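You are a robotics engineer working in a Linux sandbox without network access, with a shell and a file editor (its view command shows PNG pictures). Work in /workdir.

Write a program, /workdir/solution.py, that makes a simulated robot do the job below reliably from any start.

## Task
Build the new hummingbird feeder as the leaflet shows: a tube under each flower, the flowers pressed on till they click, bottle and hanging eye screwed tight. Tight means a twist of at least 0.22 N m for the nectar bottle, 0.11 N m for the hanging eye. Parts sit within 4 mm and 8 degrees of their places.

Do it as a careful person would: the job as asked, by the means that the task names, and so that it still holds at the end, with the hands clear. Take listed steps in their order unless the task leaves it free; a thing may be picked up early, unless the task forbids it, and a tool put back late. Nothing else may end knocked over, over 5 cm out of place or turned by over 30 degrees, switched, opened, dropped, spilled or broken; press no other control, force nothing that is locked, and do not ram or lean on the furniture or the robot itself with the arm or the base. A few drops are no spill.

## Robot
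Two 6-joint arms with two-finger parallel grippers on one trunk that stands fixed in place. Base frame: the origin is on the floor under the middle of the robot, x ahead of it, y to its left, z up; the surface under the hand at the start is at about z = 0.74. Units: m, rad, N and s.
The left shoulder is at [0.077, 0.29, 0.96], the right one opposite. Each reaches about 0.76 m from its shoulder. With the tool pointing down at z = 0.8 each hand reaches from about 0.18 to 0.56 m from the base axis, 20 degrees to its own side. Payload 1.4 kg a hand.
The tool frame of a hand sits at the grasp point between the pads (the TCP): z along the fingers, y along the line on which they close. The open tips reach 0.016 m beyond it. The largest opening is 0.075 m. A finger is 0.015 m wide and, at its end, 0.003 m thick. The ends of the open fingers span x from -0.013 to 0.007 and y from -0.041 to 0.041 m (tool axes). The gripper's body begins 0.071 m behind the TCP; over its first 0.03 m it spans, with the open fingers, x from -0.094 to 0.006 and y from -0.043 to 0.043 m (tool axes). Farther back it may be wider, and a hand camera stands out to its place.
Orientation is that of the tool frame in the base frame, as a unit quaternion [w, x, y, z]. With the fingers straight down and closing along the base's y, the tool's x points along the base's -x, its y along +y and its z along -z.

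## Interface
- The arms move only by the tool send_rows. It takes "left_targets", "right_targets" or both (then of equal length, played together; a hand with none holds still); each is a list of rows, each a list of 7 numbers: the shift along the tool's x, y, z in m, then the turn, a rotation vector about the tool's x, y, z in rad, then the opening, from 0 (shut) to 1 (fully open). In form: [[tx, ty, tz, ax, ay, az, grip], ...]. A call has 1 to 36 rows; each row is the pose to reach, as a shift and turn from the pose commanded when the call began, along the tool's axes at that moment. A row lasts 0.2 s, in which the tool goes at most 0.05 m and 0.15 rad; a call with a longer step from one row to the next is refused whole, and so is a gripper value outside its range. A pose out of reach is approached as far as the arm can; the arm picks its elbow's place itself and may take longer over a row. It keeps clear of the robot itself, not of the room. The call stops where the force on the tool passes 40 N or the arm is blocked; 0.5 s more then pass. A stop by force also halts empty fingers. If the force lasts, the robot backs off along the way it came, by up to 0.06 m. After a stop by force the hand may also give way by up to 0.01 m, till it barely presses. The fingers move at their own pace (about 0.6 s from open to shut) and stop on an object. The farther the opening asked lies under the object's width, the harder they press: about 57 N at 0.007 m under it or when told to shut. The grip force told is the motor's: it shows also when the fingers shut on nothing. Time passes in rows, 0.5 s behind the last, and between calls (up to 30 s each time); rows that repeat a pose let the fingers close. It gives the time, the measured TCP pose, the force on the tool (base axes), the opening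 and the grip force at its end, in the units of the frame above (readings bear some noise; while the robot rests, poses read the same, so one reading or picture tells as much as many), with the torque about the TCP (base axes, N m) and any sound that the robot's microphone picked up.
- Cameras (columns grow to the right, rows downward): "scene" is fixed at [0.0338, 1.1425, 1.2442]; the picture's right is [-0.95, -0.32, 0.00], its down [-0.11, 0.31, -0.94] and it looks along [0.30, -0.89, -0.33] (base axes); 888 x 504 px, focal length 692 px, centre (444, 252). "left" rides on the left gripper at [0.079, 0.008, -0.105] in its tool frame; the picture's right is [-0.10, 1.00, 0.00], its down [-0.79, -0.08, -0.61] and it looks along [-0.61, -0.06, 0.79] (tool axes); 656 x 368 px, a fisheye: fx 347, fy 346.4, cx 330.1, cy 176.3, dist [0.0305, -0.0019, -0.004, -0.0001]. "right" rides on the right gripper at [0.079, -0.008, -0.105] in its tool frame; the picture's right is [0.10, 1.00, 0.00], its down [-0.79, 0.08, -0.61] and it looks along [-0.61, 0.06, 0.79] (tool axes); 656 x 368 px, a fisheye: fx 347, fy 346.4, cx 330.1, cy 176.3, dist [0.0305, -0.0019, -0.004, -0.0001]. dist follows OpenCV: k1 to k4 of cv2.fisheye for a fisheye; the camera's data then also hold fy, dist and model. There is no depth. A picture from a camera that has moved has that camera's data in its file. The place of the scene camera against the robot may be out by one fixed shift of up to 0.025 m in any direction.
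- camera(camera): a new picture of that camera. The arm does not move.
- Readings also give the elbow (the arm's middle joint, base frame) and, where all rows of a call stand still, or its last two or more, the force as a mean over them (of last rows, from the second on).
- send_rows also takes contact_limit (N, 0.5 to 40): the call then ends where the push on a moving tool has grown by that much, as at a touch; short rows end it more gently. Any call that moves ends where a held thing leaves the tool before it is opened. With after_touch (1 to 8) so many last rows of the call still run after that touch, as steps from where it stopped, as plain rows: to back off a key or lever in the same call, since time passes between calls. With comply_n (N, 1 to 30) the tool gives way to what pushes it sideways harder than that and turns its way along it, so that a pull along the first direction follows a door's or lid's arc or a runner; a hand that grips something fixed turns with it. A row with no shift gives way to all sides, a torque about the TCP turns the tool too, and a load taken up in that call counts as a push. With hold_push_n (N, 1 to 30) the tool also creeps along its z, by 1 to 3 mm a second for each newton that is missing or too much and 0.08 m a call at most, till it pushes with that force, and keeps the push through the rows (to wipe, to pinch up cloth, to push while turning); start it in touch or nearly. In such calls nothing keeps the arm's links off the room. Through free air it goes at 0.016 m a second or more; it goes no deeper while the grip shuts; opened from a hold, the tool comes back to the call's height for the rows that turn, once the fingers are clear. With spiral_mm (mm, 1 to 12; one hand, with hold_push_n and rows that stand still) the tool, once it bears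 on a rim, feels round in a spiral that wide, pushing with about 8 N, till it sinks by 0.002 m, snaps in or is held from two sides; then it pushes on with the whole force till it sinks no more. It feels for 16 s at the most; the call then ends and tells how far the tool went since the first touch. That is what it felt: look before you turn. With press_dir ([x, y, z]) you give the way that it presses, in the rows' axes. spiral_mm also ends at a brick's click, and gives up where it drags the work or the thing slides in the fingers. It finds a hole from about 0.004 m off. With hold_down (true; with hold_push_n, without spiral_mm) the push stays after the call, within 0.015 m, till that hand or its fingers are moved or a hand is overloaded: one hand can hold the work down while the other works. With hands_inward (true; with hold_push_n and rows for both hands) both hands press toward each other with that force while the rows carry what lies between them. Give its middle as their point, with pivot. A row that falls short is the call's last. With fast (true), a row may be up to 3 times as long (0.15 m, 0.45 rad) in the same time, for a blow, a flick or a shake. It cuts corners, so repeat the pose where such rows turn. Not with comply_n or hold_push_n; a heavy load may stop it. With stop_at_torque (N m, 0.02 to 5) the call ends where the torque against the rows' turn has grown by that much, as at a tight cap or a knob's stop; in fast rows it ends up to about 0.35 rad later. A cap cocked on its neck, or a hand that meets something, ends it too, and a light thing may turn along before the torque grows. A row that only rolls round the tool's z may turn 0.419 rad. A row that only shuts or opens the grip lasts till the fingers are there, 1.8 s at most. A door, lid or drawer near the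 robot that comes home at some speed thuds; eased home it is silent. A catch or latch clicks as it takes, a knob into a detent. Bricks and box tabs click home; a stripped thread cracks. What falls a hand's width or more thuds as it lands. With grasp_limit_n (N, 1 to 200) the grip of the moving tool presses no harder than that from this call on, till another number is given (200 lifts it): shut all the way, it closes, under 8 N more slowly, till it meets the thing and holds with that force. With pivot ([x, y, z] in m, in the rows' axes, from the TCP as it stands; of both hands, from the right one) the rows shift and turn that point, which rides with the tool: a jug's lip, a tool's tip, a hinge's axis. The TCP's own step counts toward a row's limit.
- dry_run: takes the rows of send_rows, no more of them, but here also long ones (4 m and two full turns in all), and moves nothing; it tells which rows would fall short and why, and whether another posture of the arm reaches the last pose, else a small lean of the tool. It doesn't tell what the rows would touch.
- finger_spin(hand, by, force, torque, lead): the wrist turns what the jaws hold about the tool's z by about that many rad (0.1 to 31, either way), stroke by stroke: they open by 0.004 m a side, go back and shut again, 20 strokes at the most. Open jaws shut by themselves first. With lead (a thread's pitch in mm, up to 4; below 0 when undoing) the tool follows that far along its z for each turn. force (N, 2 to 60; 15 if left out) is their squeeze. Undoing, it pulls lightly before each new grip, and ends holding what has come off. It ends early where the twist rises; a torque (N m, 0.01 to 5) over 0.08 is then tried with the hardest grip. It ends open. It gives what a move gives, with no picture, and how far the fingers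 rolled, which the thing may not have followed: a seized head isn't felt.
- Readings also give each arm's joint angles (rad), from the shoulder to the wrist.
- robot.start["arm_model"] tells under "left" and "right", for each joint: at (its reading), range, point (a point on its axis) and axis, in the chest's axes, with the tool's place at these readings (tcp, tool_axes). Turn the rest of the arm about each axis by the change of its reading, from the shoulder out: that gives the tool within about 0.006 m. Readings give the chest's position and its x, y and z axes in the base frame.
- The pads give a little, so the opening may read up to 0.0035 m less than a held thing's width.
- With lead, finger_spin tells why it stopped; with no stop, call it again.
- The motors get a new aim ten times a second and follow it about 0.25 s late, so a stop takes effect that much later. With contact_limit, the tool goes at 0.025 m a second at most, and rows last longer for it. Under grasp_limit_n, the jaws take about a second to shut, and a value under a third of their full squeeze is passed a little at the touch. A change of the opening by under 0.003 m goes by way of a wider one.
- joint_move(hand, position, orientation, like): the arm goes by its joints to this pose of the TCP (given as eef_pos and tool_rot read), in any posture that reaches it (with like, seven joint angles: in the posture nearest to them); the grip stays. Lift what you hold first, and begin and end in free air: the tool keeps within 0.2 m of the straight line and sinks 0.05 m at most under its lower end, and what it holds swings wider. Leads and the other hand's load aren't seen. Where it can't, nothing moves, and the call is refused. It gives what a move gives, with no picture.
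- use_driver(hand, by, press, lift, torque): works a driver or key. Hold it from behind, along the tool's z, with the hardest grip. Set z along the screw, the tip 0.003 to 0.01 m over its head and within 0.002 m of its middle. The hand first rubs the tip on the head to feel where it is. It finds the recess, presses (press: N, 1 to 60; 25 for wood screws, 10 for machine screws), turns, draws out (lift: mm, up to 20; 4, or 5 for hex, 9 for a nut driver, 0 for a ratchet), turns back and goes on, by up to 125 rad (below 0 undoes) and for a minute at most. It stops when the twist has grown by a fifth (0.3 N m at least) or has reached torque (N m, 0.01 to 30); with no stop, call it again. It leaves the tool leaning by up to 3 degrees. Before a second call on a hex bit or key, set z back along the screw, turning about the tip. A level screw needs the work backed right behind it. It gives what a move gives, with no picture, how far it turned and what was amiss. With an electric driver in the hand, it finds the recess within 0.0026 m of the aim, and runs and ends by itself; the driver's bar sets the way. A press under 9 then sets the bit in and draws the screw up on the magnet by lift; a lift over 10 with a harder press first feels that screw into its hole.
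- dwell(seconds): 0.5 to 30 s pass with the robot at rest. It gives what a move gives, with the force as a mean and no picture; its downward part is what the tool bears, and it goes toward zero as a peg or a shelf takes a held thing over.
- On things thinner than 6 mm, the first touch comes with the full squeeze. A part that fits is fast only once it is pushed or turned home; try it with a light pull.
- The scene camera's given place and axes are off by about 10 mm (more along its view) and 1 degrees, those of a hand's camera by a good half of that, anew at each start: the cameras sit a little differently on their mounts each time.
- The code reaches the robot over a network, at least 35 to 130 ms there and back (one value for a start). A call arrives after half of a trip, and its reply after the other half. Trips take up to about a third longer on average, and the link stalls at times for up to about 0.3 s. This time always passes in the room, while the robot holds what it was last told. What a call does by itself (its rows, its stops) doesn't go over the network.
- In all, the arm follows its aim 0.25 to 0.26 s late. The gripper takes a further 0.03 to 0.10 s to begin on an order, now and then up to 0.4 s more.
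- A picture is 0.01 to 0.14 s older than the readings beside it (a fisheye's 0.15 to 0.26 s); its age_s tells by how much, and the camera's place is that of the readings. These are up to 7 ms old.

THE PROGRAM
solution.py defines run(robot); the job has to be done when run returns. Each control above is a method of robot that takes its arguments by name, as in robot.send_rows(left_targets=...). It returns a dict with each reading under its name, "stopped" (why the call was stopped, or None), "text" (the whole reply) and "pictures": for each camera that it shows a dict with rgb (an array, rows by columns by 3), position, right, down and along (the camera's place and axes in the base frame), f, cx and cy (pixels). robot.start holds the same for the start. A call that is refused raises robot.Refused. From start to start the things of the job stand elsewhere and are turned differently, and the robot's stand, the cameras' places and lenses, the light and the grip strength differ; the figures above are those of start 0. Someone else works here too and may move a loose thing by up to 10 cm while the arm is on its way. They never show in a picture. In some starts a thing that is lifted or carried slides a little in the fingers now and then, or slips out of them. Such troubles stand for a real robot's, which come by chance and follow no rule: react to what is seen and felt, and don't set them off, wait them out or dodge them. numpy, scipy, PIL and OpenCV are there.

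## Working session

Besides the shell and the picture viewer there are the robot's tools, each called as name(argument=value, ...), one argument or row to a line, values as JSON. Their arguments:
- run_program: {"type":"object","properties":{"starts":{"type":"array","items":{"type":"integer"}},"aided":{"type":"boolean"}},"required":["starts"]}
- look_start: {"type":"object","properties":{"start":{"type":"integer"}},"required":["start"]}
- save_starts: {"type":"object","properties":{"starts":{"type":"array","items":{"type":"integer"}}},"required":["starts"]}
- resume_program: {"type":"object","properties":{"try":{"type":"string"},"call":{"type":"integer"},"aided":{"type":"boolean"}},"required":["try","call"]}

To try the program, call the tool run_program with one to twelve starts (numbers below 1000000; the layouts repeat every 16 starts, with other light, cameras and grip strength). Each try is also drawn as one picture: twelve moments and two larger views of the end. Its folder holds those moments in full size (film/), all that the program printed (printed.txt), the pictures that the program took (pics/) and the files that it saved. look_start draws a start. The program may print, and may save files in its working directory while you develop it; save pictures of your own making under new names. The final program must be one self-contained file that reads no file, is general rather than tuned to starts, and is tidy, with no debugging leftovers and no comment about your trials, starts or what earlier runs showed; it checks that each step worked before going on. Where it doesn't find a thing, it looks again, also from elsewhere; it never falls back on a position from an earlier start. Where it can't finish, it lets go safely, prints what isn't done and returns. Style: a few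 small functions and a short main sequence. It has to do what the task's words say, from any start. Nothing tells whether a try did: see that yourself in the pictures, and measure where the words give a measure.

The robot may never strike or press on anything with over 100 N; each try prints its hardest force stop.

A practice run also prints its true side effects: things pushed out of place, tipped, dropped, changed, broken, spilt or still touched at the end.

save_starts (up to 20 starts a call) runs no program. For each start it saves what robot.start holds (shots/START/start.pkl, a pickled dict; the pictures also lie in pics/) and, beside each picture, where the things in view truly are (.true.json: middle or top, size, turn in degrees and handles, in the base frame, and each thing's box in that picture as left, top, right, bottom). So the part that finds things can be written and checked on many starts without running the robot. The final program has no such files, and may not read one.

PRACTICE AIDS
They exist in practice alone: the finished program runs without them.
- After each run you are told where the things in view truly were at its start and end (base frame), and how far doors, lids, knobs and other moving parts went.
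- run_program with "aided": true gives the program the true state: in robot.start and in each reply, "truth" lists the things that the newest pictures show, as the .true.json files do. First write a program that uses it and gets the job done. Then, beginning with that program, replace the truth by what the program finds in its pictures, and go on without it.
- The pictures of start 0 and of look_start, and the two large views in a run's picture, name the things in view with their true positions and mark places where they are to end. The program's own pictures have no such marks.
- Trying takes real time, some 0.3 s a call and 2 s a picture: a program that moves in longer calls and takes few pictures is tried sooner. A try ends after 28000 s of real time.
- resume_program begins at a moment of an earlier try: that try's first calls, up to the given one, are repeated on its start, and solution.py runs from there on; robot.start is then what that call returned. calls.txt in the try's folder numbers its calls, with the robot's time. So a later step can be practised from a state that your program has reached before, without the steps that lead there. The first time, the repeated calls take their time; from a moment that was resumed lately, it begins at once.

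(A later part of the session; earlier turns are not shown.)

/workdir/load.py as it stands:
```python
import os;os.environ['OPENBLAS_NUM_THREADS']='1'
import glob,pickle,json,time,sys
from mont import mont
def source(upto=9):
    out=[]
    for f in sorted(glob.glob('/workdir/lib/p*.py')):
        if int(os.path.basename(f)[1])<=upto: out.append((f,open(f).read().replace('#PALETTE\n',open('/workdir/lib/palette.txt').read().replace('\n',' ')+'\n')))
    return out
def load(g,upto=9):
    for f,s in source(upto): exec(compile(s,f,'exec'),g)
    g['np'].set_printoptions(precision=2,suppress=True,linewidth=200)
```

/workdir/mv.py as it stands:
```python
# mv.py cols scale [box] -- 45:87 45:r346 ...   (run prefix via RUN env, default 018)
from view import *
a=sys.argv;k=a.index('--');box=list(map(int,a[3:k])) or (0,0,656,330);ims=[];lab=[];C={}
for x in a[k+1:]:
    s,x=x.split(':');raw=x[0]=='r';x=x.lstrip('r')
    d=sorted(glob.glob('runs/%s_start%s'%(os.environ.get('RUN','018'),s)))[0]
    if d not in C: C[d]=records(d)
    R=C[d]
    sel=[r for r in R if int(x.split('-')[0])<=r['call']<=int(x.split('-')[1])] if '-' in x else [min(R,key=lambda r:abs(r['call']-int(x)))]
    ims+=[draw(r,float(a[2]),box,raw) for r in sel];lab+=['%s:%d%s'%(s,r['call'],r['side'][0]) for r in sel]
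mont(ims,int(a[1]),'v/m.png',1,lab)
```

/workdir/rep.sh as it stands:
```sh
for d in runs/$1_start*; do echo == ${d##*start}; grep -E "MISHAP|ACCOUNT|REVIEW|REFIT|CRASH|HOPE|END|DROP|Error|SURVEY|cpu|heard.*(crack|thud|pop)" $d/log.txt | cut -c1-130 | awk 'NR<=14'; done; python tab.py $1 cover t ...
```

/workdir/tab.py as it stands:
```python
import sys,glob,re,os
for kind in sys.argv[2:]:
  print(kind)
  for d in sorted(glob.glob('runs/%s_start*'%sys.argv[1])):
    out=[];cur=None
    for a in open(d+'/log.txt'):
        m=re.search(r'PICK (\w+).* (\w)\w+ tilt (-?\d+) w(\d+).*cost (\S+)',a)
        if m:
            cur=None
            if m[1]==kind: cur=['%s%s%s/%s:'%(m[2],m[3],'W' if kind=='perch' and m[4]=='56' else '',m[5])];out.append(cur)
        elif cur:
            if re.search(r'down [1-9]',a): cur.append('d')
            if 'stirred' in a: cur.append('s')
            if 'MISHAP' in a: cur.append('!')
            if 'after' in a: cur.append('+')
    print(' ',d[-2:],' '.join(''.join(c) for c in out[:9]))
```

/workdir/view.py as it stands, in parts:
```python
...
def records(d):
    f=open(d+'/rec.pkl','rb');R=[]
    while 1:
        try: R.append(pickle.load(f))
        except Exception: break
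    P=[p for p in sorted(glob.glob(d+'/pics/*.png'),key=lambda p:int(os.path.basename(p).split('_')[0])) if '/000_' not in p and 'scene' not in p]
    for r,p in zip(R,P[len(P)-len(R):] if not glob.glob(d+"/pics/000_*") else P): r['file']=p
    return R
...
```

run_program(
  starts=[113,117,133,134,137,142,143,146,154,171,179,180],
)

```text
start 113: the program ran to its end; ended at 1495 s after 955 calls; force stops 0; side effects: none; picture: runs/041_start113/film.png
truly, at the start (base frame, m): feeder basin middle [0.511, -0.006, 0.773], turned -92.0 degrees; feeder cover middle [0.623, 0.323, 0.751], turned 153.0 degrees; feed tube middle [0.378, 0.1, 0.756], turned -114.0 degrees; feeder perch middle [0.318, -0.11, 0.765], turned -88.0 degrees; feed tube middle [0.45, 0.185, 0.756], turned -119.0 degrees; feeder perch middle [0.319, -0.156, 0.765], turned -88.0 degrees; feed tube middle [0.364, 0.143, 0.756], turned 53.0 degrees; feeder perch middle [0.321, -0.202, 0.765], turned -88.0 degrees; feed tube middle [0.387, 0.458, 0.756], turned -46.0 degrees; feeder perch middle [0.322, -0.248, 0.765], turned -88.0 degrees; feed tube middle [0.358, 0.044, 0.756], turned -11.0 degrees; feeder perch middle [0.323, -0.294, 0.765], turned -88.0 degrees; seal ring middle [0.296, 0.318, 0.743], turned 3.0 degrees; ant moat middle [0.463, 0.459, 0.753], turned -146.0 degrees; feeder flower middle [0.511, 0.154, 0.75], turned 84.0 degrees; feeder flower middle [0.431, -0.44, 0.75], turned -133.0 degrees
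truly, at the end (base frame, m): feeder basin middle [0.364, 0.054, 0.773], turned -95.0 degrees; feeder cover middle [0.352, 0.053, 0.779], turned 121.0 degrees; feeder perch middle [0.278, 0.123, 0.767], turned -40.0 degrees; feeder perch middle [0.46, 0.046, 0.767], turned -5.0 degrees; feeder perch middle [0.268, 0.0, 0.767], turned -149.0 degrees; feeder perch middle [0.38, -0.048, 0.767], turned -77.0 degrees; feeder perch middle [0.397, 0.15, 0.767], turned 67.0 degrees; seal ring middle [0.356, 0.055, 0.793], turned -2.0 degrees; ant moat middle [0.357, 0.054, 0.909], turned 149.0 degrees; feeder flower middle [0.375, 0.1, 0.783], turned 72.0 degrees; feeder flower middle [0.318, 0.088, 0.783], turned -98.0 degrees; feeder flower middle [0.313, 0.029, 0.783], turned -155.0 degrees; feeder flower middle [0.405, 0.05, 0.783], turned 176.0 degrees; feeder flower middle [0.367, 0.006, 0.783], turned -84.0 degrees; nectar bottle middle [0.356, 0.054, 0.864], turned 70.0 degrees; hanging eye middle [0.356, 0.054, 0.944], turned -176.0 degrees
The feeder is built.

start 117: the program ran to its end; ended at 1357 s after 859 calls; force stops 0; side effects: none; picture: runs/041_start117/film.png
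truly, at the start (base frame, m): feeder basin middle [0.39, -0.134, 0.773], turned 2.0 degrees; feeder cover middle [0.507, 0.114, 0.751], turned -106.0 degrees; feed tube middle [0.377, 0.067, 0.756], turned 147.0 degrees; feeder perch middle [0.301, -0.296, 0.765], turned -87.0 degrees; feed tube middle [0.453, 0.289, 0.756], turned 145.0 degrees; feeder perch middle [0.303, -0.342, 0.765], turned -87.0 degrees; feed tube middle [0.248, -0.075, 0.756], turned -11.0 degrees; feeder perch middle [0.306, -0.388, 0.765], turned -87.0 degrees; feed tube middle [0.369, 0.175, 0.756], turned -111.0 degrees; feeder perch middle [0.309, -0.434, 0.765], turned -87.0 degrees; feed tube middle [0.272, 0.184, 0.756], turned 70.0 degrees; feeder perch middle [0.311, -0.48, 0.765], turned -87.0 degrees; seal ring middle [0.335, 0.35, 0.743], turned -24.0 degrees; ant moat middle [0.705, 0.155, 0.753], turned 146.0 degrees; feeder flower middle [0.381, -0.378, 0.75], turned -74.0 degrees; feeder flower middle [0.561, -0.048, 0.75], turned -130.0 degrees
truly, at the end (base frame, m): feeder basin middle [0.39, -0.132, 0.773], turned 2.0 degrees; feeder cover middle [0.391, -0.143, 0.779], turned -143.0 degrees; feeder perch middle [0.453, -0.222, 0.767], turned 128.0 degrees; feeder perch middle [0.29, -0.11, 0.767], turned -17.0 degrees; feeder perch middle [0.387, -0.037, 0.767], turned 91.0 degrees; feeder perch middle [0.33, -0.226, 0.767], turned 56.0 degrees; feeder perch middle [0.487, -0.105, 0.767], turned 20.0 degrees; seal ring middle [0.39, -0.139, 0.793], turned -125.0 degrees; ant moat middle [0.389, -0.14, 0.909], turned 140.0 degrees; feeder flower middle [0.388, -0.09, 0.783], turned -32.0 degrees; feeder flower middle [0.419, -0.18, 0.783], turned -149.0 degrees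; feeder flower middle [0.436, -0.124, 0.783], turned 28.0 degrees; feeder flower middle [0.36, -0.181, 0.783], turned 41.0 degrees; feeder flower middle [0.341, -0.125, 0.783], turned -75.0 degrees; nectar bottle middle [0.39, -0.14, 0.864], turned 101.0 degrees; hanging eye middle [0.39, -0.14, 0.944], turned -177.0 degrees
The feeder is built.

start 133: the program ran to its end; ended at 1370 s after 851 calls; force stops 0; side effects: none; picture: runs/041_start133/film.png
truly, at the start (base frame, m): feeder basin middle [0.39, -0.134, 0.773], turned 2.0 degrees; feeder cover middle [0.507, 0.114, 0.751], turned -106.0 degrees; feed tube middle [0.377, 0.067, 0.756], turned 147.0 degrees; feeder perch middle [0.301, -0.296, 0.765], turned -87.0 degrees; feed tube middle [0.453, 0.289, 0.756], turned 145.0 degrees; feeder perch middle [0.303, -0.342, 0.765], turned -87.0 degrees; feed tube middle [0.248, -0.075, 0.756], turned -11.0 degrees; feeder perch middle [0.306, -0.388, 0.765], turned -87.0 degrees; feed tube middle [0.369, 0.175, 0.756], turned -111.0 degrees; feeder perch middle [0.309, -0.434, 0.765], turned -87.0 degrees; feed tube middle [0.272, 0.184, 0.756], turned 70.0 degrees; feeder perch middle [0.311, -0.48, 0.765], turned -87.0 degrees; seal ring middle [0.335, 0.35, 0.743], turned -24.0 degrees; ant moat middle [0.705, 0.155, 0.753], turned 146.0 degrees; feeder flower middle [0.381, -0.378, 0.75], turned -74.0 degrees; feeder flower middle [0.561, -0.048, 0.75], turned -130.0 degrees
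truly, at the end (base frame, m): feeder basin middle [0.389, -0.133, 0.773], turned 2.0 degrees; feeder cover middle [0.391, -0.143, 0.779], turned -142.0 degrees; feeder perch middle [0.453, -0.222, 0.767], turned 128.0 degrees; feeder perch middle [0.289, -0.111, 0.767], turned -16.0 degrees; feeder perch middle [0.386, -0.037, 0.767], turned 92.0 degrees; feeder perch middle [0.331, -0.227, 0.767], turned 56.0 degrees; feeder perch middle [0.487, -0.106, 0.767], turned 20.0 degrees; seal ring middle [0.39, -0.139, 0.793], turned -126.0 degrees; ant moat middle [0.389, -0.14, 0.909], turned 140.0 degrees; feeder flower middle [0.387, -0.09, 0.783], turned -30.0 degrees; feeder flower middle [0.34, -0.126, 0.783], turned -149.0 degrees; feeder flower middle [0.435, -0.123, 0.783], turned 30.0 degrees; feeder flower middle [0.36, -0.181, 0.783], turned 26.0 degrees; feeder flower middle [0.419, -0.179, 0.783], turned -58.0 degrees; nectar bottle middle [0.39, -0.14, 0.864], turned 109.0 degrees; hanging eye middle [0.39, -0.14, 0.944], turned -178.0 degrees
The feeder is built.

start 134: the program ran to its end; ended at 1571 s after 996 calls; force stops 0; side effects: none; picture: runs/041_start134/film.png
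truly, at the start (base frame, m): feeder basin middle [0.461, 0.042, 0.773], turned -171.0 degrees; feeder cover middle [0.71, 0.386, 0.751], turned -172.0 degrees; feed tube middle [0.413, 0.38, 0.756], turned 32.0 degrees; feeder perch middle [0.314, -0.169, 0.765], turned -93.0 degrees; feed tube middle [0.251, 0.229, 0.756], turned 74.0 degrees; feeder perch middle [0.312, -0.215, 0.765], turned -93.0 degrees; feed tube middle [0.25, 0.167, 0.756], turned -151.0 degrees; feeder perch middle [0.309, -0.261, 0.765], turned -93.0 degrees; feed tube middle [0.239, 0.291, 0.756], turned -58.0 degrees; feeder perch middle [0.306, -0.307, 0.765], turned -93.0 degrees; feed tube middle [0.492, 0.19, 0.756], turned 46.0 degrees; feeder perch middle [0.304, -0.352, 0.765], turned -93.0 degrees; seal ring middle [0.235, 0.387, 0.743], turned -110.0 degrees; ant moat middle [0.419, 0.454, 0.753], turned -88.0 degrees; feeder flower middle [0.442, -0.168, 0.75], turned -180.0 degrees; feeder flower middle [0.257, 0.093, 0.75], turned -131.0 degrees
truly, at the end (base frame, m): feeder basin middle [0.421, 0.027, 0.773], turned 37.0 degrees; feeder cover middle [0.428, 0.024, 0.779], turned -35.0 degrees; feeder perch middle [0.525, -0.01, 0.767], turned 163.0 degrees; feeder perch middle [0.485, 0.106, 0.767], turned 55.0 degrees; feeder perch middle [0.363, 0.104, 0.767], turned 127.0 degrees; feeder perch middle [0.427, -0.084, 0.767], turned -89.0 degrees; feeder perch middle [0.327, -0.014, 0.767], turned 19.0 degrees; seal ring middle [0.427, 0.02, 0.793], turned -137.0 degrees; ant moat middle [0.426, 0.02, 0.909], turned -159.0 degrees; feeder flower middle [0.396, 0.061, 0.783], turned 35.0 degrees; feeder flower middle [0.427, -0.029, 0.783], turned 180.0 degrees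; feeder flower middle [0.474, 0.006, 0.783], turned 19.0 degrees; feeder flower middle [0.379, 0.005, 0.783], turned 20.0 degrees; feeder flower middle [0.455, 0.062, 0.783], turned 34.0 degrees; nectar bottle middle [0.425, 0.02, 0.864], turned -153.0 degrees; hanging eye middle [0.425, 0.02, 0.944], turned 105.0 degrees
The feeder is built.

start 137: the program ran to its end; ended at 1378 s after 881 calls; force stops 0; side effects: none; picture: runs/041_start137/film.png
truly, at the start (base frame, m): feeder basin middle [0.438, 0.027, 0.773], turned -15.0 degrees; feeder cover middle [0.597, 0.404, 0.751], turned 164.0 degrees; feed tube middle [0.469, 0.332, 0.756], turned 75.0 degrees; feeder perch middle [0.308, -0.159, 0.765], turned -103.0 degrees; feed tube middle [0.433, 0.191, 0.756], turned -54.0 degrees; feeder perch middle [0.298, -0.203, 0.765], turned -103.0 degrees; feed tube middle [0.256, 0.461, 0.756], turned -27.0 degrees; feeder perch middle [0.287, -0.248, 0.765], turned -103.0 degrees; feed tube middle [0.279, -0.019, 0.756], turned -74.0 degrees; feeder perch middle [0.276, -0.293, 0.765], turned -103.0 degrees; feed tube middle [0.256, 0.254, 0.756], turned -131.0 degrees; feeder perch middle [0.266, -0.338, 0.765], turned -103.0 degrees; seal ring middle [0.581, 0.201, 0.743], turned -173.0 degrees; ant moat middle [0.409, 0.446, 0.753], turned 100.0 degrees; feeder flower middle [0.262, -0.098, 0.75], turned 168.0 degrees; feeder flower middle [0.262, 0.026, 0.75], turned 125.0 degrees
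truly, at the end (base frame, m): feeder basin middle [0.339, -0.001, 0.773], turned -164.0 degrees; feeder cover middle [0.338, 0.011, 0.779], turned -21.0 degrees; feeder perch middle [0.373, 0.104, 0.767], turned 70.0 degrees; feeder perch middle [0.441, 0.002, 0.767], turned 178.0 degrees; feeder perch middle [0.255, 0.071, 0.767], turned 142.0 degrees; feeder perch middle [0.25, -0.051, 0.767], turned -146.0 degrees; feeder perch middle [0.365, -0.094, 0.767], turned -74.0 degrees; seal ring middle [0.337, 0.006, 0.793], turned 176.0 degrees; ant moat middle [0.337, 0.007, 0.909], turned 36.0 degrees; feeder flower middle [0.387, 0.005, 0.783], turned 64.0 degrees; feeder flower middle [0.35, -0.041, 0.783], turned -8.0 degrees; feeder flower middle [0.354, 0.054, 0.783], turned 177.0 degrees; feeder flower middle [0.295, -0.02, 0.783], turned 20.0 degrees; feeder flower middle [0.298, 0.039, 0.783], turned 163.0 degrees; nectar bottle middle [0.337, 0.006, 0.864], turned -12.0 degrees; hanging eye middle [0.337, 0.006, 0.944], turned -163.0 degrees
The feeder is built.

start 142: the program ran to its end; ended at 1618 s after 1042 calls; force stops 0; side effects: none; picture: runs/041_start142/film.png
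truly, at the start (base frame, m): feeder basin middle [0.529, 0.024, 0.773], turned 93.0 degrees; feeder cover middle [0.565, 0.275, 0.751], turned -105.0 degrees; feed tube middle [0.424, 0.424, 0.756], turned -40.0 degrees; feeder perch middle [0.305, -0.154, 0.765], turned -90.0 degrees; feed tube middle [0.447, 0.229, 0.756], turned -176.0 degrees; feeder perch middle [0.305, -0.2, 0.765], turned -90.0 degrees; feed tube middle [0.443, 0.188, 0.756], turned 161.0 degrees; feeder perch middle [0.305, -0.246, 0.765], turned -90.0 degrees; feed tube middle [0.292, 0.294, 0.756], turned 150.0 degrees; feeder perch middle [0.305, -0.292, 0.765], turned -90.0 degrees; feed tube middle [0.433, -0.119, 0.756], turned 73.0 degrees; feeder perch middle [0.305, -0.338, 0.765], turned -90.0 degrees; seal ring middle [0.301, 0.122, 0.743], turned 5.0 degrees; ant moat middle [0.521, 0.486, 0.753], turned -68.0 degrees; feeder flower middle [0.589, -0.387, 0.75], turned -140.0 degrees; feeder flower middle [0.472, -0.387, 0.75], turned -94.0 degrees
truly, at the end (base frame, m): feeder basin middle [0.399, 0.039, 0.773], turned 94.0 degrees; feeder cover middle [0.409, 0.037, 0.779], turned -122.0 degrees; feeder perch middle [0.368, 0.137, 0.767], turned -68.0 degrees; feeder perch middle [0.38, -0.061, 0.767], turned -104.0 degrees; feeder perch middle [0.302, 0.033, 0.767], turned -178.0 degrees; feeder perch middle [0.486, 0.105, 0.767], turned 39.0 degrees; feeder perch middle [0.493, -0.016, 0.767], turned 148.0 degrees; seal ring middle [0.406, 0.041, 0.793], turned -16.0 degrees; ant moat middle [0.406, 0.041, 0.909], turned -123.0 degrees; feeder flower middle [0.448, 0.013, 0.783], turned -69.0 degrees; feeder flower middle [0.444, 0.071, 0.783], turned 9.0 degrees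; feeder flower middle [0.356, 0.036, 0.783], turned -144.0 degrees; feeder flower middle [0.394, -0.009, 0.783], turned -144.0 degrees; feeder flower middle [0.387, 0.085, 0.783], turned 87.0 degrees; nectar bottle middle [0.406, 0.04, 0.864], turned 40.0 degrees; hanging eye middle [0.406, 0.04, 0.944], turned -68.0 degrees
The feeder is built.

start 143: the program ran to its end; ended at 1565 s after 997 calls; force stops 0; side effects: none; picture: runs/041_start143/film.png
truly, at the start (base frame, m): feeder basin middle [0.541, -0.016, 0.773], turned -86.0 degrees; feeder cover middle [0.53, 0.259, 0.751], turned 149.0 degrees; feed tube middle [0.478, 0.419, 0.756], turned 8.0 degrees; feeder perch middle [0.354, -0.149, 0.765], turned -105.0 degrees; feed tube middle [0.303, 0.431, 0.756], turned -117.0 degrees; feeder perch middle [0.342, -0.193, 0.765], turned -105.0 degrees; feed tube middle [0.602, 0.406, 0.756], turned 133.0 degrees; feeder perch middle [0.331, -0.238, 0.765], turned -105.0 degrees; feed tube middle [0.29, -0.02, 0.756], turned 126.0 degrees; feeder perch middle [0.319, -0.282, 0.765], turned -105.0 degrees; feed tube middle [0.338, 0.105, 0.756], turned -154.0 degrees; feeder perch middle [0.307, -0.327, 0.765], turned -105.0 degrees; seal ring middle [0.585, 0.424, 0.743], turned 27.0 degrees; ant moat middle [0.669, 0.466, 0.753], turned -105.0 degrees; feeder flower middle [0.343, 0.041, 0.75], turned -32.0 degrees; feeder flower middle [0.352, -0.043, 0.75], turned 47.0 degrees
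truly, at the end (base frame, m): feeder basin middle [0.344, 0.009, 0.773], turned 154.0 degrees; feeder cover middle [0.348, 0.02, 0.779], turned 10.0 degrees; feeder perch middle [0.33, 0.119, 0.767], turned 100.0 degrees; feeder perch middle [0.44, 0.064, 0.767], turned -152.0 degrees; feeder perch middle [0.301, -0.078, 0.767], turned -116.0 degrees; feeder perch middle [0.421, -0.057, 0.767], turned 135.0 degrees; feeder perch middle [0.244, 0.031, 0.767], turned 172.0 degrees; seal ring middle [0.347, 0.017, 0.793], turned -43.0 degrees; ant moat middle [0.347, 0.016, 0.909], turned -161.0 degrees; feeder flower middle [0.393, 0.039, 0.783], turned -156.0 degrees; feeder flower middle [0.34, 0.066, 0.783], turned -84.0 degrees; feeder flower middle [0.299, 0.024, 0.783], turned 137.0 degrees; feeder flower middle [0.384, -0.019, 0.783], turned -36.0 degrees; feeder flower middle [0.326, -0.029, 0.783], turned -169.0 degrees; nectar bottle middle [0.347, 0.016, 0.864], turned 20.0 degrees; hanging eye middle [0.347, 0.016, 0.944], turned 13.0 degrees
The feeder is built.

start 146: the program ran to its end; ended at 1570 s after 997 calls; force stops 0; side effects: none; picture: runs/041_start146/film.png
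truly, at the start (base frame, m): feeder basin middle [0.508, -0.016, 0.773], turned -87.0 degrees; feeder cover middle [0.63, 0.326, 0.751], turned 88.0 degrees; feed tube middle [0.467, 0.138, 0.756], turned 117.0 degrees; feeder perch middle [0.343, -0.26, 0.765], turned -87.0 degrees; feed tube middle [0.524, 0.14, 0.756], turned -116.0 degrees; feeder perch middle [0.345, -0.306, 0.765], turned -87.0 degrees; feed tube middle [0.368, -0.07, 0.756], turned -170.0 degrees; feeder perch middle [0.348, -0.352, 0.765], turned -87.0 degrees; feed tube middle [0.3, -0.033, 0.756], turned -166.0 degrees; feeder perch middle [0.35, -0.398, 0.765], turned -87.0 degrees; feed tube middle [0.399, 0.243, 0.756], turned -82.0 degrees; feeder perch middle [0.352, -0.444, 0.765], turned -87.0 degrees; seal ring middle [0.307, 0.136, 0.743], turned 172.0 degrees; ant moat middle [0.465, 0.413, 0.753], turned -136.0 degrees; feeder flower middle [0.283, -0.348, 0.75], turned -21.0 degrees; feeder flower middle [0.465, -0.298, 0.75], turned 52.0 degrees
truly, at the end (base frame, m): feeder basin middle [0.398, -0.023, 0.773], turned -95.0 degrees; feeder cover middle [0.387, -0.02, 0.779], turned 48.0 degrees; feeder perch middle [0.431, 0.073, 0.767], turned -113.0 degrees; feeder perch middle [0.493, -0.032, 0.767], turned -6.0 degrees; feeder perch middle [0.312, 0.046, 0.767], turned 139.0 degrees; feeder perch middle [0.413, -0.124, 0.767], turned 102.0 degrees; feeder perch middle [0.3, -0.075, 0.767], turned 31.0 degrees; seal ring middle [0.391, -0.021, 0.793], turned 137.0 degrees; ant moat middle [0.39, -0.022, 0.909], turned 158.0 degrees; feeder flower middle [0.352, 0.011, 0.783], turned 18.0 degrees; feeder flower middle [0.346, -0.048, 0.783], turned 57.0 degrees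; feeder flower middle [0.4, -0.071, 0.783], turned 57.0 degrees; feeder flower middle [0.439, -0.027, 0.783], turned -11.0 degrees; feeder flower middle [0.41, 0.023, 0.783], turned 45.0 degrees; nectar bottle middle [0.39, -0.022, 0.864], turned 154.0 degrees; hanging eye middle [0.39, -0.022, 0.944], turned 6.0 degrees
The feeder is built.

start 154: the program ran to its end; ended at 1118 s after 704 calls; force stops 0; side effects: none; picture: runs/041_start154/film.png
truly, at the start (base frame, m): feeder basin middle [0.483, -0.15, 0.773], turned -91.0 degrees; feeder cover middle [0.595, 0.084, 0.751], turned -84.0 degrees; feed tube middle [0.435, 0.0, 0.756], turned 150.0 degrees; feeder perch middle [0.36, -0.313, 0.765], turned -87.0 degrees; feed tube middle [0.45, 0.146, 0.756], turned 67.0 degrees; feeder perch middle [0.363, -0.359, 0.765], turned -87.0 degrees; feed tube middle [0.325, -0.088, 0.756], turned 60.0 degrees; feeder perch middle [0.365, -0.405, 0.765], turned -87.0 degrees; feed tube middle [0.655, -0.123, 0.756], turned 14.0 degrees; feeder perch middle [0.367, -0.451, 0.765], turned -87.0 degrees; feed tube middle [0.638, 0.28, 0.756], turned 87.0 degrees; feeder perch middle [0.369, -0.497, 0.765], turned -87.0 degrees; seal ring middle [0.693, 0.355, 0.743], turned 40.0 degrees; ant moat middle [0.766, 0.159, 0.753], turned -43.0 degrees; feeder flower middle [0.297, -0.322, 0.75], turned -16.0 degrees; feeder flower middle [0.627, -0.209, 0.75], turned 167.0 degrees
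truly, at the end (base frame, m): feeder basin middle [0.483, -0.149, 0.773], turned -92.0 degrees; feeder cover middle [0.478, -0.15, 0.779], turned -91.0 degrees; feeder perch middle [0.579, -0.152, 0.767], turned -2.0 degrees; feeder perch middle [0.504, -0.249, 0.767], turned -74.0 degrees; feeder perch middle [0.393, -0.086, 0.767], turned -38.0 degrees; feeder perch middle [0.389, -0.208, 0.767], turned 34.0 degrees; feeder perch middle [0.511, -0.052, 0.767], turned 70.0 degrees; seal ring middle [0.475, -0.148, 0.793], turned -8.0 degrees; ant moat middle [0.832, 0.215, 0.753], turned -47.0 degrees; feeder flower middle [0.525, -0.151, 0.783], turned 64.0 degrees; feeder flower middle [0.491, -0.103, 0.783], turned -153.0 degrees; feeder flower middle [0.433, -0.178, 0.783], turned 167.0 degrees; feeder flower middle [0.489, -0.198, 0.783], turned -170.0 degrees; feeder flower middle [0.435, -0.119, 0.783], turned 164.0 degrees; nectar bottle middle [0.476, -0.149, 0.864], turned 53.0 degrees; hanging eye middle [0.327, -0.199, 0.761], turned 55.0 degrees
Cannot go on: no hand can get at the moat.
Not done: 1 x moat, 1 x eye.

start 171: the program ran to its end; ended at 1555 s after 984 calls; force stops 0; side effects: none; picture: runs/041_start171/film.png
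truly, at the start (base frame, m): feeder basin middle [0.429, -0.116, 0.773], turned -101.0 degrees; feeder cover middle [0.413, 0.125, 0.751], turned -7.0 degrees; feed tube middle [0.19, -0.079, 0.756], turned -163.0 degrees; feeder perch middle [0.297, -0.345, 0.765], turned -88.0 degrees; feed tube middle [0.224, 0.131, 0.756], turned 93.0 degrees; feeder perch middle [0.299, -0.391, 0.765], turned -88.0 degrees; feed tube middle [0.229, -0.121, 0.756], turned -174.0 degrees; feeder perch middle [0.301, -0.437, 0.765], turned -88.0 degrees; feed tube middle [0.28, -0.058, 0.746], turned -137.0 degrees; feeder perch middle [0.302, -0.483, 0.765], turned -88.0 degrees; feed tube middle [0.224, -0.293, 0.756], turned 155.0 degrees; feeder perch middle [0.304, -0.529, 0.765], turned -87.0 degrees; seal ring middle [0.37, 0.327, 0.743], turned -159.0 degrees; ant moat middle [0.566, 0.344, 0.753], turned -132.0 degrees; feeder flower middle [0.253, -0.062, 0.75], turned 164.0 degrees; feeder flower middle [0.292, -0.275, 0.75], turned 150.0 degrees
truly, at the end (base frame, m): feeder basin middle [0.43, -0.117, 0.773], turned -103.0 degrees; feeder cover middle [0.424, -0.113, 0.779], turned -30.0 degrees; feeder perch middle [0.433, -0.219, 0.767], turned 95.0 degrees; feeder perch middle [0.328, -0.157, 0.767], turned 24.0 degrees; feeder perch middle [0.354, -0.038, 0.767], turned -49.0 degrees; feeder perch middle [0.476, -0.026, 0.767], turned 59.0 degrees; feeder perch middle [0.524, -0.138, 0.767], turned -13.0 degrees; seal ring middle [0.423, -0.115, 0.793], turned 123.0 degrees; ant moat middle [0.424, -0.115, 0.909], turned 166.0 degrees; feeder flower middle [0.447, -0.073, 0.783], turned -151.0 degrees; feeder flower middle [0.427, -0.166, 0.783], turned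 134.0 degrees; feeder flower middle [0.389, -0.079, 0.783], turned 8.0 degrees; feeder flower middle [0.376, -0.136, 0.783], turned 168.0 degrees; feeder flower middle [0.471, -0.126, 0.783], turned -179.0 degrees; nectar bottle middle [0.423, -0.116, 0.864], turned -121.0 degrees; hanging eye middle [0.423, -0.116, 0.944], turned -5.0 degrees
The feeder is built.

start 179: the program ran to its end; ended at 1228 s after 767 calls; force stops 0; side effects: hf bottle on the floor; picture: runs/041_start179/film.png
truly, at the start (base frame, m): feeder basin middle [0.54, 0.076, 0.773], turned -85.0 degrees; feeder cover middle [0.629, 0.302, 0.751], turned -87.0 degrees; feed tube middle [0.357, 0.236, 0.756], turned 154.0 degrees; feeder perch middle [0.425, -0.116, 0.765], turned -91.0 degrees; feed tube middle [0.386, 0.106, 0.756], turned 18.0 degrees; feeder perch middle [0.424, -0.162, 0.765], turned -91.0 degrees; feed tube middle [0.488, 0.455, 0.756], turned -90.0 degrees; feeder perch middle [0.423, -0.208, 0.765], turned -91.0 degrees; feed tube middle [0.575, 0.477, 0.756], turned -113.0 degrees; feeder perch middle [0.423, -0.254, 0.765], turned -91.0 degrees; feed tube middle [0.502, 0.255, 0.756], turned 64.0 degrees; feeder perch middle [0.422, -0.3, 0.765], turned -91.0 degrees; seal ring middle [0.351, 0.366, 0.743], turned 115.0 degrees; ant moat middle [0.525, 0.541, 0.753], turned 36.0 degrees; feeder flower middle [0.539, -0.293, 0.75], turned 62.0 degrees; feeder flower middle [0.693, 0.088, 0.75], turned 0.0 degrees
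truly, at the end (base frame, m): feeder basin middle [0.356, 0.029, 0.773], turned 127.0 degrees; feeder cover middle [0.36, 0.032, 0.779], turned 128.0 degrees; feeder perch middle [0.392, 0.133, 0.767], turned 73.0 degrees; feeder perch middle [0.277, 0.092, 0.767], turned 145.0 degrees; feeder perch middle [0.466, 0.036, 0.767], turned 1.0 degrees; feeder perch middle [0.279, -0.031, 0.767], turned -143.0 degrees; feeder perch middle [0.396, -0.066, 0.767], turned -71.0 degrees; seal ring middle [0.361, 0.034, 0.793], turned 46.0 degrees; ant moat middle [0.525, 0.541, 0.753], turned 36.0 degrees; feeder flower middle [0.321, 0.062, 0.783], turned -34.0 degrees; feeder flower middle [0.38, -0.013, 0.783], turned -137.0 degrees; feeder flower middle [0.376, 0.082, 0.783], turned -5.0 degrees; feeder flower middle [0.412, 0.036, 0.783], turned 125.0 degrees; feeder flower middle [0.323, 0.003, 0.783], turned 67.0 degrees; hanging eye middle [0.713, -0.247, 0.761], turned 97.0 degrees; tube block middle [0.42, 0.345, 0.749], turned -90.0 degrees
Cannot go on: no bottle is to be seen.
Not done: 1 x bottle, 1 x moat, 1 x eye.

start 180: the program ran to its end; ended at 762 s after 448 calls; force stops 0; side effects: none; picture: runs/041_start180/film.png
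truly, at the start (base frame, m): feeder basin middle [0.493, -0.132, 0.773], turned -82.0 degrees; feeder cover middle [0.573, 0.111, 0.751], turned 106.0 degrees; feed tube middle [0.718, 0.262, 0.756], turned -76.0 degrees; feeder perch middle [0.426, -0.351, 0.765], turned -95.0 degrees; feed tube middle [0.714, 0.122, 0.756], turned 144.0 degrees; feeder perch middle [0.422, -0.396, 0.765], turned -95.0 degrees; feed tube middle [0.351, 0.166, 0.756], turned 141.0 degrees; feeder perch middle [0.418, -0.442, 0.765], turned -95.0 degrees; feed tube middle [0.653, -0.045, 0.756], turned -177.0 degrees; feeder perch middle [0.414, -0.488, 0.765], turned -95.0 degrees; feed tube middle [0.339, -0.134, 0.756], turned 2.0 degrees; feeder perch middle [0.409, -0.534, 0.765], turned -95.0 degrees; seal ring middle [0.702, 0.351, 0.743], turned -156.0 degrees; ant moat middle [0.768, 0.203, 0.753], turned -172.0 degrees; feeder flower middle [0.701, -0.281, 0.75], turned 141.0 degrees; feeder flower middle [0.755, -0.449, 0.75], turned 103.0 degrees
truly, at the end (base frame, m): feeder basin middle [0.394, -0.104, 0.773], turned -22.0 degrees; feeder cover middle [0.387, -0.113, 0.779], turned 121.0 degrees; feeder perch middle [0.426, -0.351, 0.765], turned -95.0 degrees; feed tube middle [0.409, -0.065, 0.767], turned 84.0 degrees; feeder perch middle [0.422, -0.396, 0.765], turned -95.0 degrees; feed tube middle [0.44, -0.116, 0.767], turned 37.0 degrees; feeder perch middle [0.418, -0.442, 0.765], turned -95.0 degrees; feed tube middle [0.353, -0.079, 0.767], turned -162.0 degrees; feeder perch middle [0.414, -0.488, 0.765], turned -95.0 degrees; feed tube middle [0.348, -0.138, 0.767], turned -169.0 degrees; feeder perch middle [0.409, -0.534, 0.765], turned -95.0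 degrees; seal ring middle [0.702, 0.351, 0.743], turned -156.0 degrees; ant moat middle [0.768, 0.203, 0.753], turned -172.0 degrees; feeder flower middle [0.402, -0.16, 0.783], turned 142.0 degrees; feeder flower middle [0.765, -0.462, 0.753], turned 76.0 degrees; feeder flower middle [0.348, -0.137, 0.783], turned 39.0 degrees
Cannot go on: no hand can get at the flower.
Not done: 1 x flower, 5 x perch, 1 x ring, 1 x bottle, 1 x moat, 1 x eye.
```

```bash
cd /workdir && sh rep.sh 041 | sed '/^cover/,$d'
```

```text
== 113
31 t53 SURVEY {} basin(505 -6 773 l0 h-2 c2 m83)
31 t53 ACCOUNT perch [330.4 -259.4] False
955 t1495 cpu 60
== 117
30 t51 SURVEY {} basin(390 -141 773 l0 h20 c2 m88)
859 t1357 cpu 59
== 133
30 t53 SURVEY {} basin(389 -141 773 l0 h20 c2 m87)
30 t53 ACCOUNT perch [303.3 -302.8] False
851 t1370 cpu 57
== 134
30 t53 SURVEY {} basin(460 50 773 l0 h-9 c2 m89) bottle(604 -189 797 l44 h2 c2 m75)
996 t1571 cpu 80
== 137
31 t53 SURVEY {} basin(436 20 773 l0 h3 c2 m88)
881 t1378 cpu 57
== 142
31 t53 SURVEY {} basin(537 25 773 l0 h39 c2 m84)
597 t861 MISHAP the perch does not show where it was
601 t871 MISHAP the perch does not show where it was
1042 t1618 cpu 65
== 143
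31 t55 SURVEY {} basin(535 -17 773 l0 h4 c2 m79)
31 t55 ACCOUNT tube [290.8 -19.8] False
997 t1565 cpu 86
== 146
30 t51 SURVEY {} basin(502 -16 773 l0 h3 c2 m79) bottle(609 -94 766 l89 h84 c2 m94)
769 t1194 MISHAP the bottle does not show where it was
773 t1202 ACCOUNT rack [374.6 240.6] False
997 t1570 cpu 66
== 154
30 t52 SURVEY {} basin(476 -151 773 l0 h-1 c2 m81)
586 t881   REFIT bottle 840.0 45.3 [4.4 0.8 14.8]
692 t1090 MISHAP the moat does not show where it was
693 t1094 REVIEW moat
702 t1113 REVIEW moat
702 t1113 REVIEW moat
702 t1113 REVIEW moat
704 t1118 cpu 62
== 171
30 t52 SURVEY {} basin(423 -115 773 l0 h60 c2 m81) bottle(347 -216 766 l89 h-177 c2 m94) tube(280 -57 746 l83 h-99 c2 m97)
35 t65 MISHAP the cover does not show where it was
622 t938 MISHAP stopped in row 13 (right hand): the held thing left the tool; the commanded pose is now the measured one
984 t1555 cpu 86
== 179
30 t50 SURVEY {} basin(534 75 773 l0 h5 c2 m81) tube(488 457 756 l0 h0 c2 m74)
92 t143 ACCOUNT bottle [373.9 23.2] True
130 t201 ACCOUNT perch [425.6 -116.1] True
136 t214 ACCOUNT perch [424.8 -162.4] False
197 t301 MISHAP the tube does not show where it was
239 t364   reply send_rows  {'heard': 'thud, thud'}
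767 t1228 cpu 85
== 180
30 t56 SURVEY {} basin(487 -133 773 l0 h79 c2 m81)
178 t298 MISHAP the fingers did not get round the basin
253 t436 MISHAP the tube does not show where it was
424 t709 MISHAP the fingers missed the flower
429 t720 MISHAP the flower does not show where it was
436 t735 REVIEW flower
445 t754 REVIEW flower
445 t754 REVIEW flower
445 t754 REVIEW flower
448 t762 cpu 68
```

```bash
cd /workdir && awk '$1>=28 && $1<=260' runs/041_start179/log.txt | grep -v -E "aimed|  down|width|nudged|held" | cut -c1-140; echo; awk '$1>=395 && $1<=450' runs/041_start180/log.txt | grep -v -E "aimed|  down" | cut -c1-140; echo;  awk '$1>=680' runs/041_start154/log.txt | grep -v -E "aimed|  down|tighten" | cut -c1-220; python sv.py 041 179 | cut -c1-400; grep -E "PICK bottle|PICK basin|SET" runs/040_start163/log.txt | cut -c1-140
```

```text
30 t50 SURVEY {} basin(534 75 773 l0 h5 c2 m81) tube(488 457 756 l0 h0 c2 m74)
30 t50 PICK cover(625 303 751 l0 h3 c2 m92) left tilt 28 w38 o57 cost 0.4 
44 t78 FIT [534.0 75.4] left tilt 28 r520 q3 1.33 q5 -0.1 q6 -0.3
67 t111   after [-0.1 -0.4 0.1] 0.6 q0.74 True
67 t111 PICK tube(357 237 756 l0 h-0 c2 m86) left tilt 14 w14 o46 cost 0.0 
78 t126 FIT [490.7 99.6] left tilt 14 r472 q3 1.26 q5 0.0 q6 0.1
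92 t143   after [0.5 0.6 -0.1] 0.3 q0.77 True
92 t143 ACCOUNT bottle [373.9 23.2] True
101 t161 PICK tube(387 106 756 l0 h1 c2 m92) left tilt 21 w14 o46 cost 0.1 
114 t180 FIT [495.7 41.2] left tilt 21 r505 q3 1.25 q5 0.0 q6 0.0
130 t201   after [-0.2 0.4 -1.1] 0.2 q0.78 True
130 t201 ACCOUNT perch [425.6 -116.1] True
136 t214 ACCOUNT perch [424.8 -162.4] False
136 t214 PICK tube(489 456 756 l0 h0 c2 m74) left tilt 21 w14 o46 cost 0.2 
151 t238 FIT [544.1 123.3] left tilt 21 r513 q3 1.14 q5 0.2 q6 0.4
166 t258   after [0.1 0.8 -1.2] 1.2 q0.82 True
166 t258 PICK tube(575 478 756 l0 h0 c2 m84) left tilt 28 w14 o46 cost 0.6 
178 t274 FIT [552.4 28.5] left tilt 29 r559 q3 1.05 q5 -0.1 q6 -0.1
190 t291   after [-0.3 -0.2 -0.2] 0.4 q0.77 True
190 t291 PICK tube(502 255 756 l0 h0 c2 m88) left tilt 35 w14 o46 cost 0.8 
197 t301 MISHAP the tube does not show where it was
201 t310 PICK tube(502 255 756 l0 h-2 c1 m83) left tilt 35 w14 o46 cost 1.0 
212 t325 FIT [583.1 78.3] left tilt 36 r563 q3 1.12 q5 0.4 q6 0.5
226 t345   after [0.1 0.1 -0.5] 0.6 q0.82 True
226 t345 PICK basin(533 75 773 l0 h5 c2 m88) left tilt 21 w18 o37 cost 6.4 TO TABLE
238 t361 SET [395.0 45.0] lean 0 left tilt 20 r417 q3 1.76 q5 0.0 q6 0.0
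239 t364   reply send_rows  {'heard': 'thud, thud'}
252 t384   lies basin(376 59 773 l0 h7 c2 m88)
252 t384 PICK flower(539 -294 749 l0 h44 c2 m97) right tilt 14 w30 o49 cost 0.1 

399 t666   touched [-0.9 1.2 7.6] [0.8 1.1]
409 t682   reply send_rows  {'heard': 'snap'}
413 t687   after [-2.2 -0.3 -2.1] 29.0 q0.84 True
413 t687 PICK flower(755 -452 749 l1 h84 c2 m96) right tilt 52 w31 o50 cost 10.0 TO TABLE
424 t709   width 0.1
424 t709 MISHAP the fingers missed the flower
426 t713 PICK flower(754 -452 749 l1 h85 c2 m96) right tilt 53 w30 o49 cost 14.4 TO TABLE
429 t720 MISHAP the flower does not show where it was
436 t735 REVIEW flower
445 t754 REVIEW flower
445 t754 REVIEW flower
445 t754 REVIEW flower
448 t762 cpu 68

685 t1074   after [0.1 -0.0 -5.9] 5.2 q0.78 True
685 t1074 PICK moat(764 157 753 l0 h4 c2 m91) left tilt 56 w52 o70 cost 6.0 TO TABLE
692 t1090 MISHAP the moat does not show where it was
693 t1094 REVIEW moat
702 t1113 REVIEW moat
702 t1113 REVIEW moat
702 t1113 REVIEW moat
704 t1118 cpu 62
179 11s {} tube(488 457 756 l0 h0 c2 m75) tube(502 256 756 l0 h1 c2 m75)
198 t302 PICK bottle(374 23 806 l0 h0 c2 m97) left tilt 14 w56 o75 cost 0.4 TO TABLE
209 t318 SET [535.0 415.0] lean 0 left tilt 13 r487 q3 1.03 q5 0.1 q6 0.2
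218 t333 PICK basin(534 74 773 l0 h5 c2 m86) left tilt 21 w18 o37 cost 6.5 TO TABLE
231 t352 SET [400.0 45.0] lean 0 left tilt 20 r422 q3 1.74 q5 0.0 q6 0.0
398 t597 SET [380.0 505.0] lean 0 left tilt 47 r375 q3 2.51 q5 -0.1 q6 -0.1
557 t836 PICK basin(380 60 773 l0 h6 c2 m86) left tilt 7 w18 o37 cost 6.1 TO TABLE
573 t864 SET [365.0 35.0] lean 0 left tilt 7 r404 q3 1.57 q5 0.1 q6 1.2
678 t1028 PICK bottle(535 413 807 l0 h-0 c2 m97) left tilt 14 w56 o75 cost 0.0 
833 t1302 SET [500.0 -200.0] lean 0 right tilt 54 r447 q3 1.97 q5 0.7 q6 0.7
```

View /workdir/runs/041_start179/film.png

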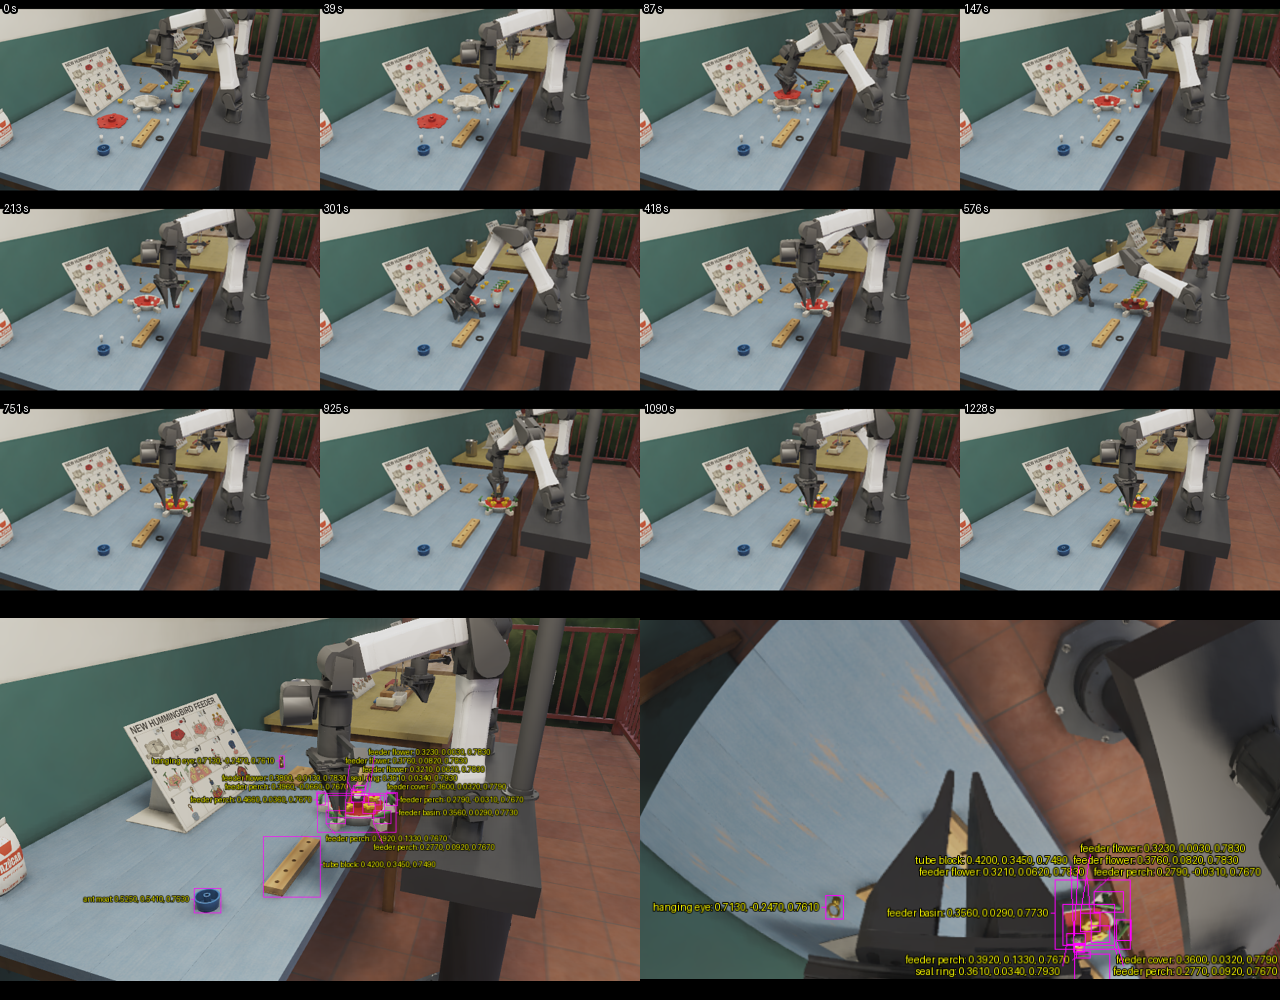

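```bash
cd /workdir && cat > t179.py <<'EOF'
from view import *
R=records('runs/041_start179')
for r in R:
    for (k,T,seen,_),q in zip(r['B'],r['Q']):
        if k=='bottle': print(r['call'],r['side'][0],seen,'%.2f'%q,end=' | ')
EOF
python t179.py; RUN=041 python mv.py 2 1 -- 179:70-101
```

```text
70 l True 0.56 | 72 l True 0.62 | 74 l True 0.63 | 78 l True 0.61 | 81 l False 0.36 | 83 l True 0.43 | 84 l True 0.43 | 86 l False 0.42 | 136 r True 0.68 | 
```

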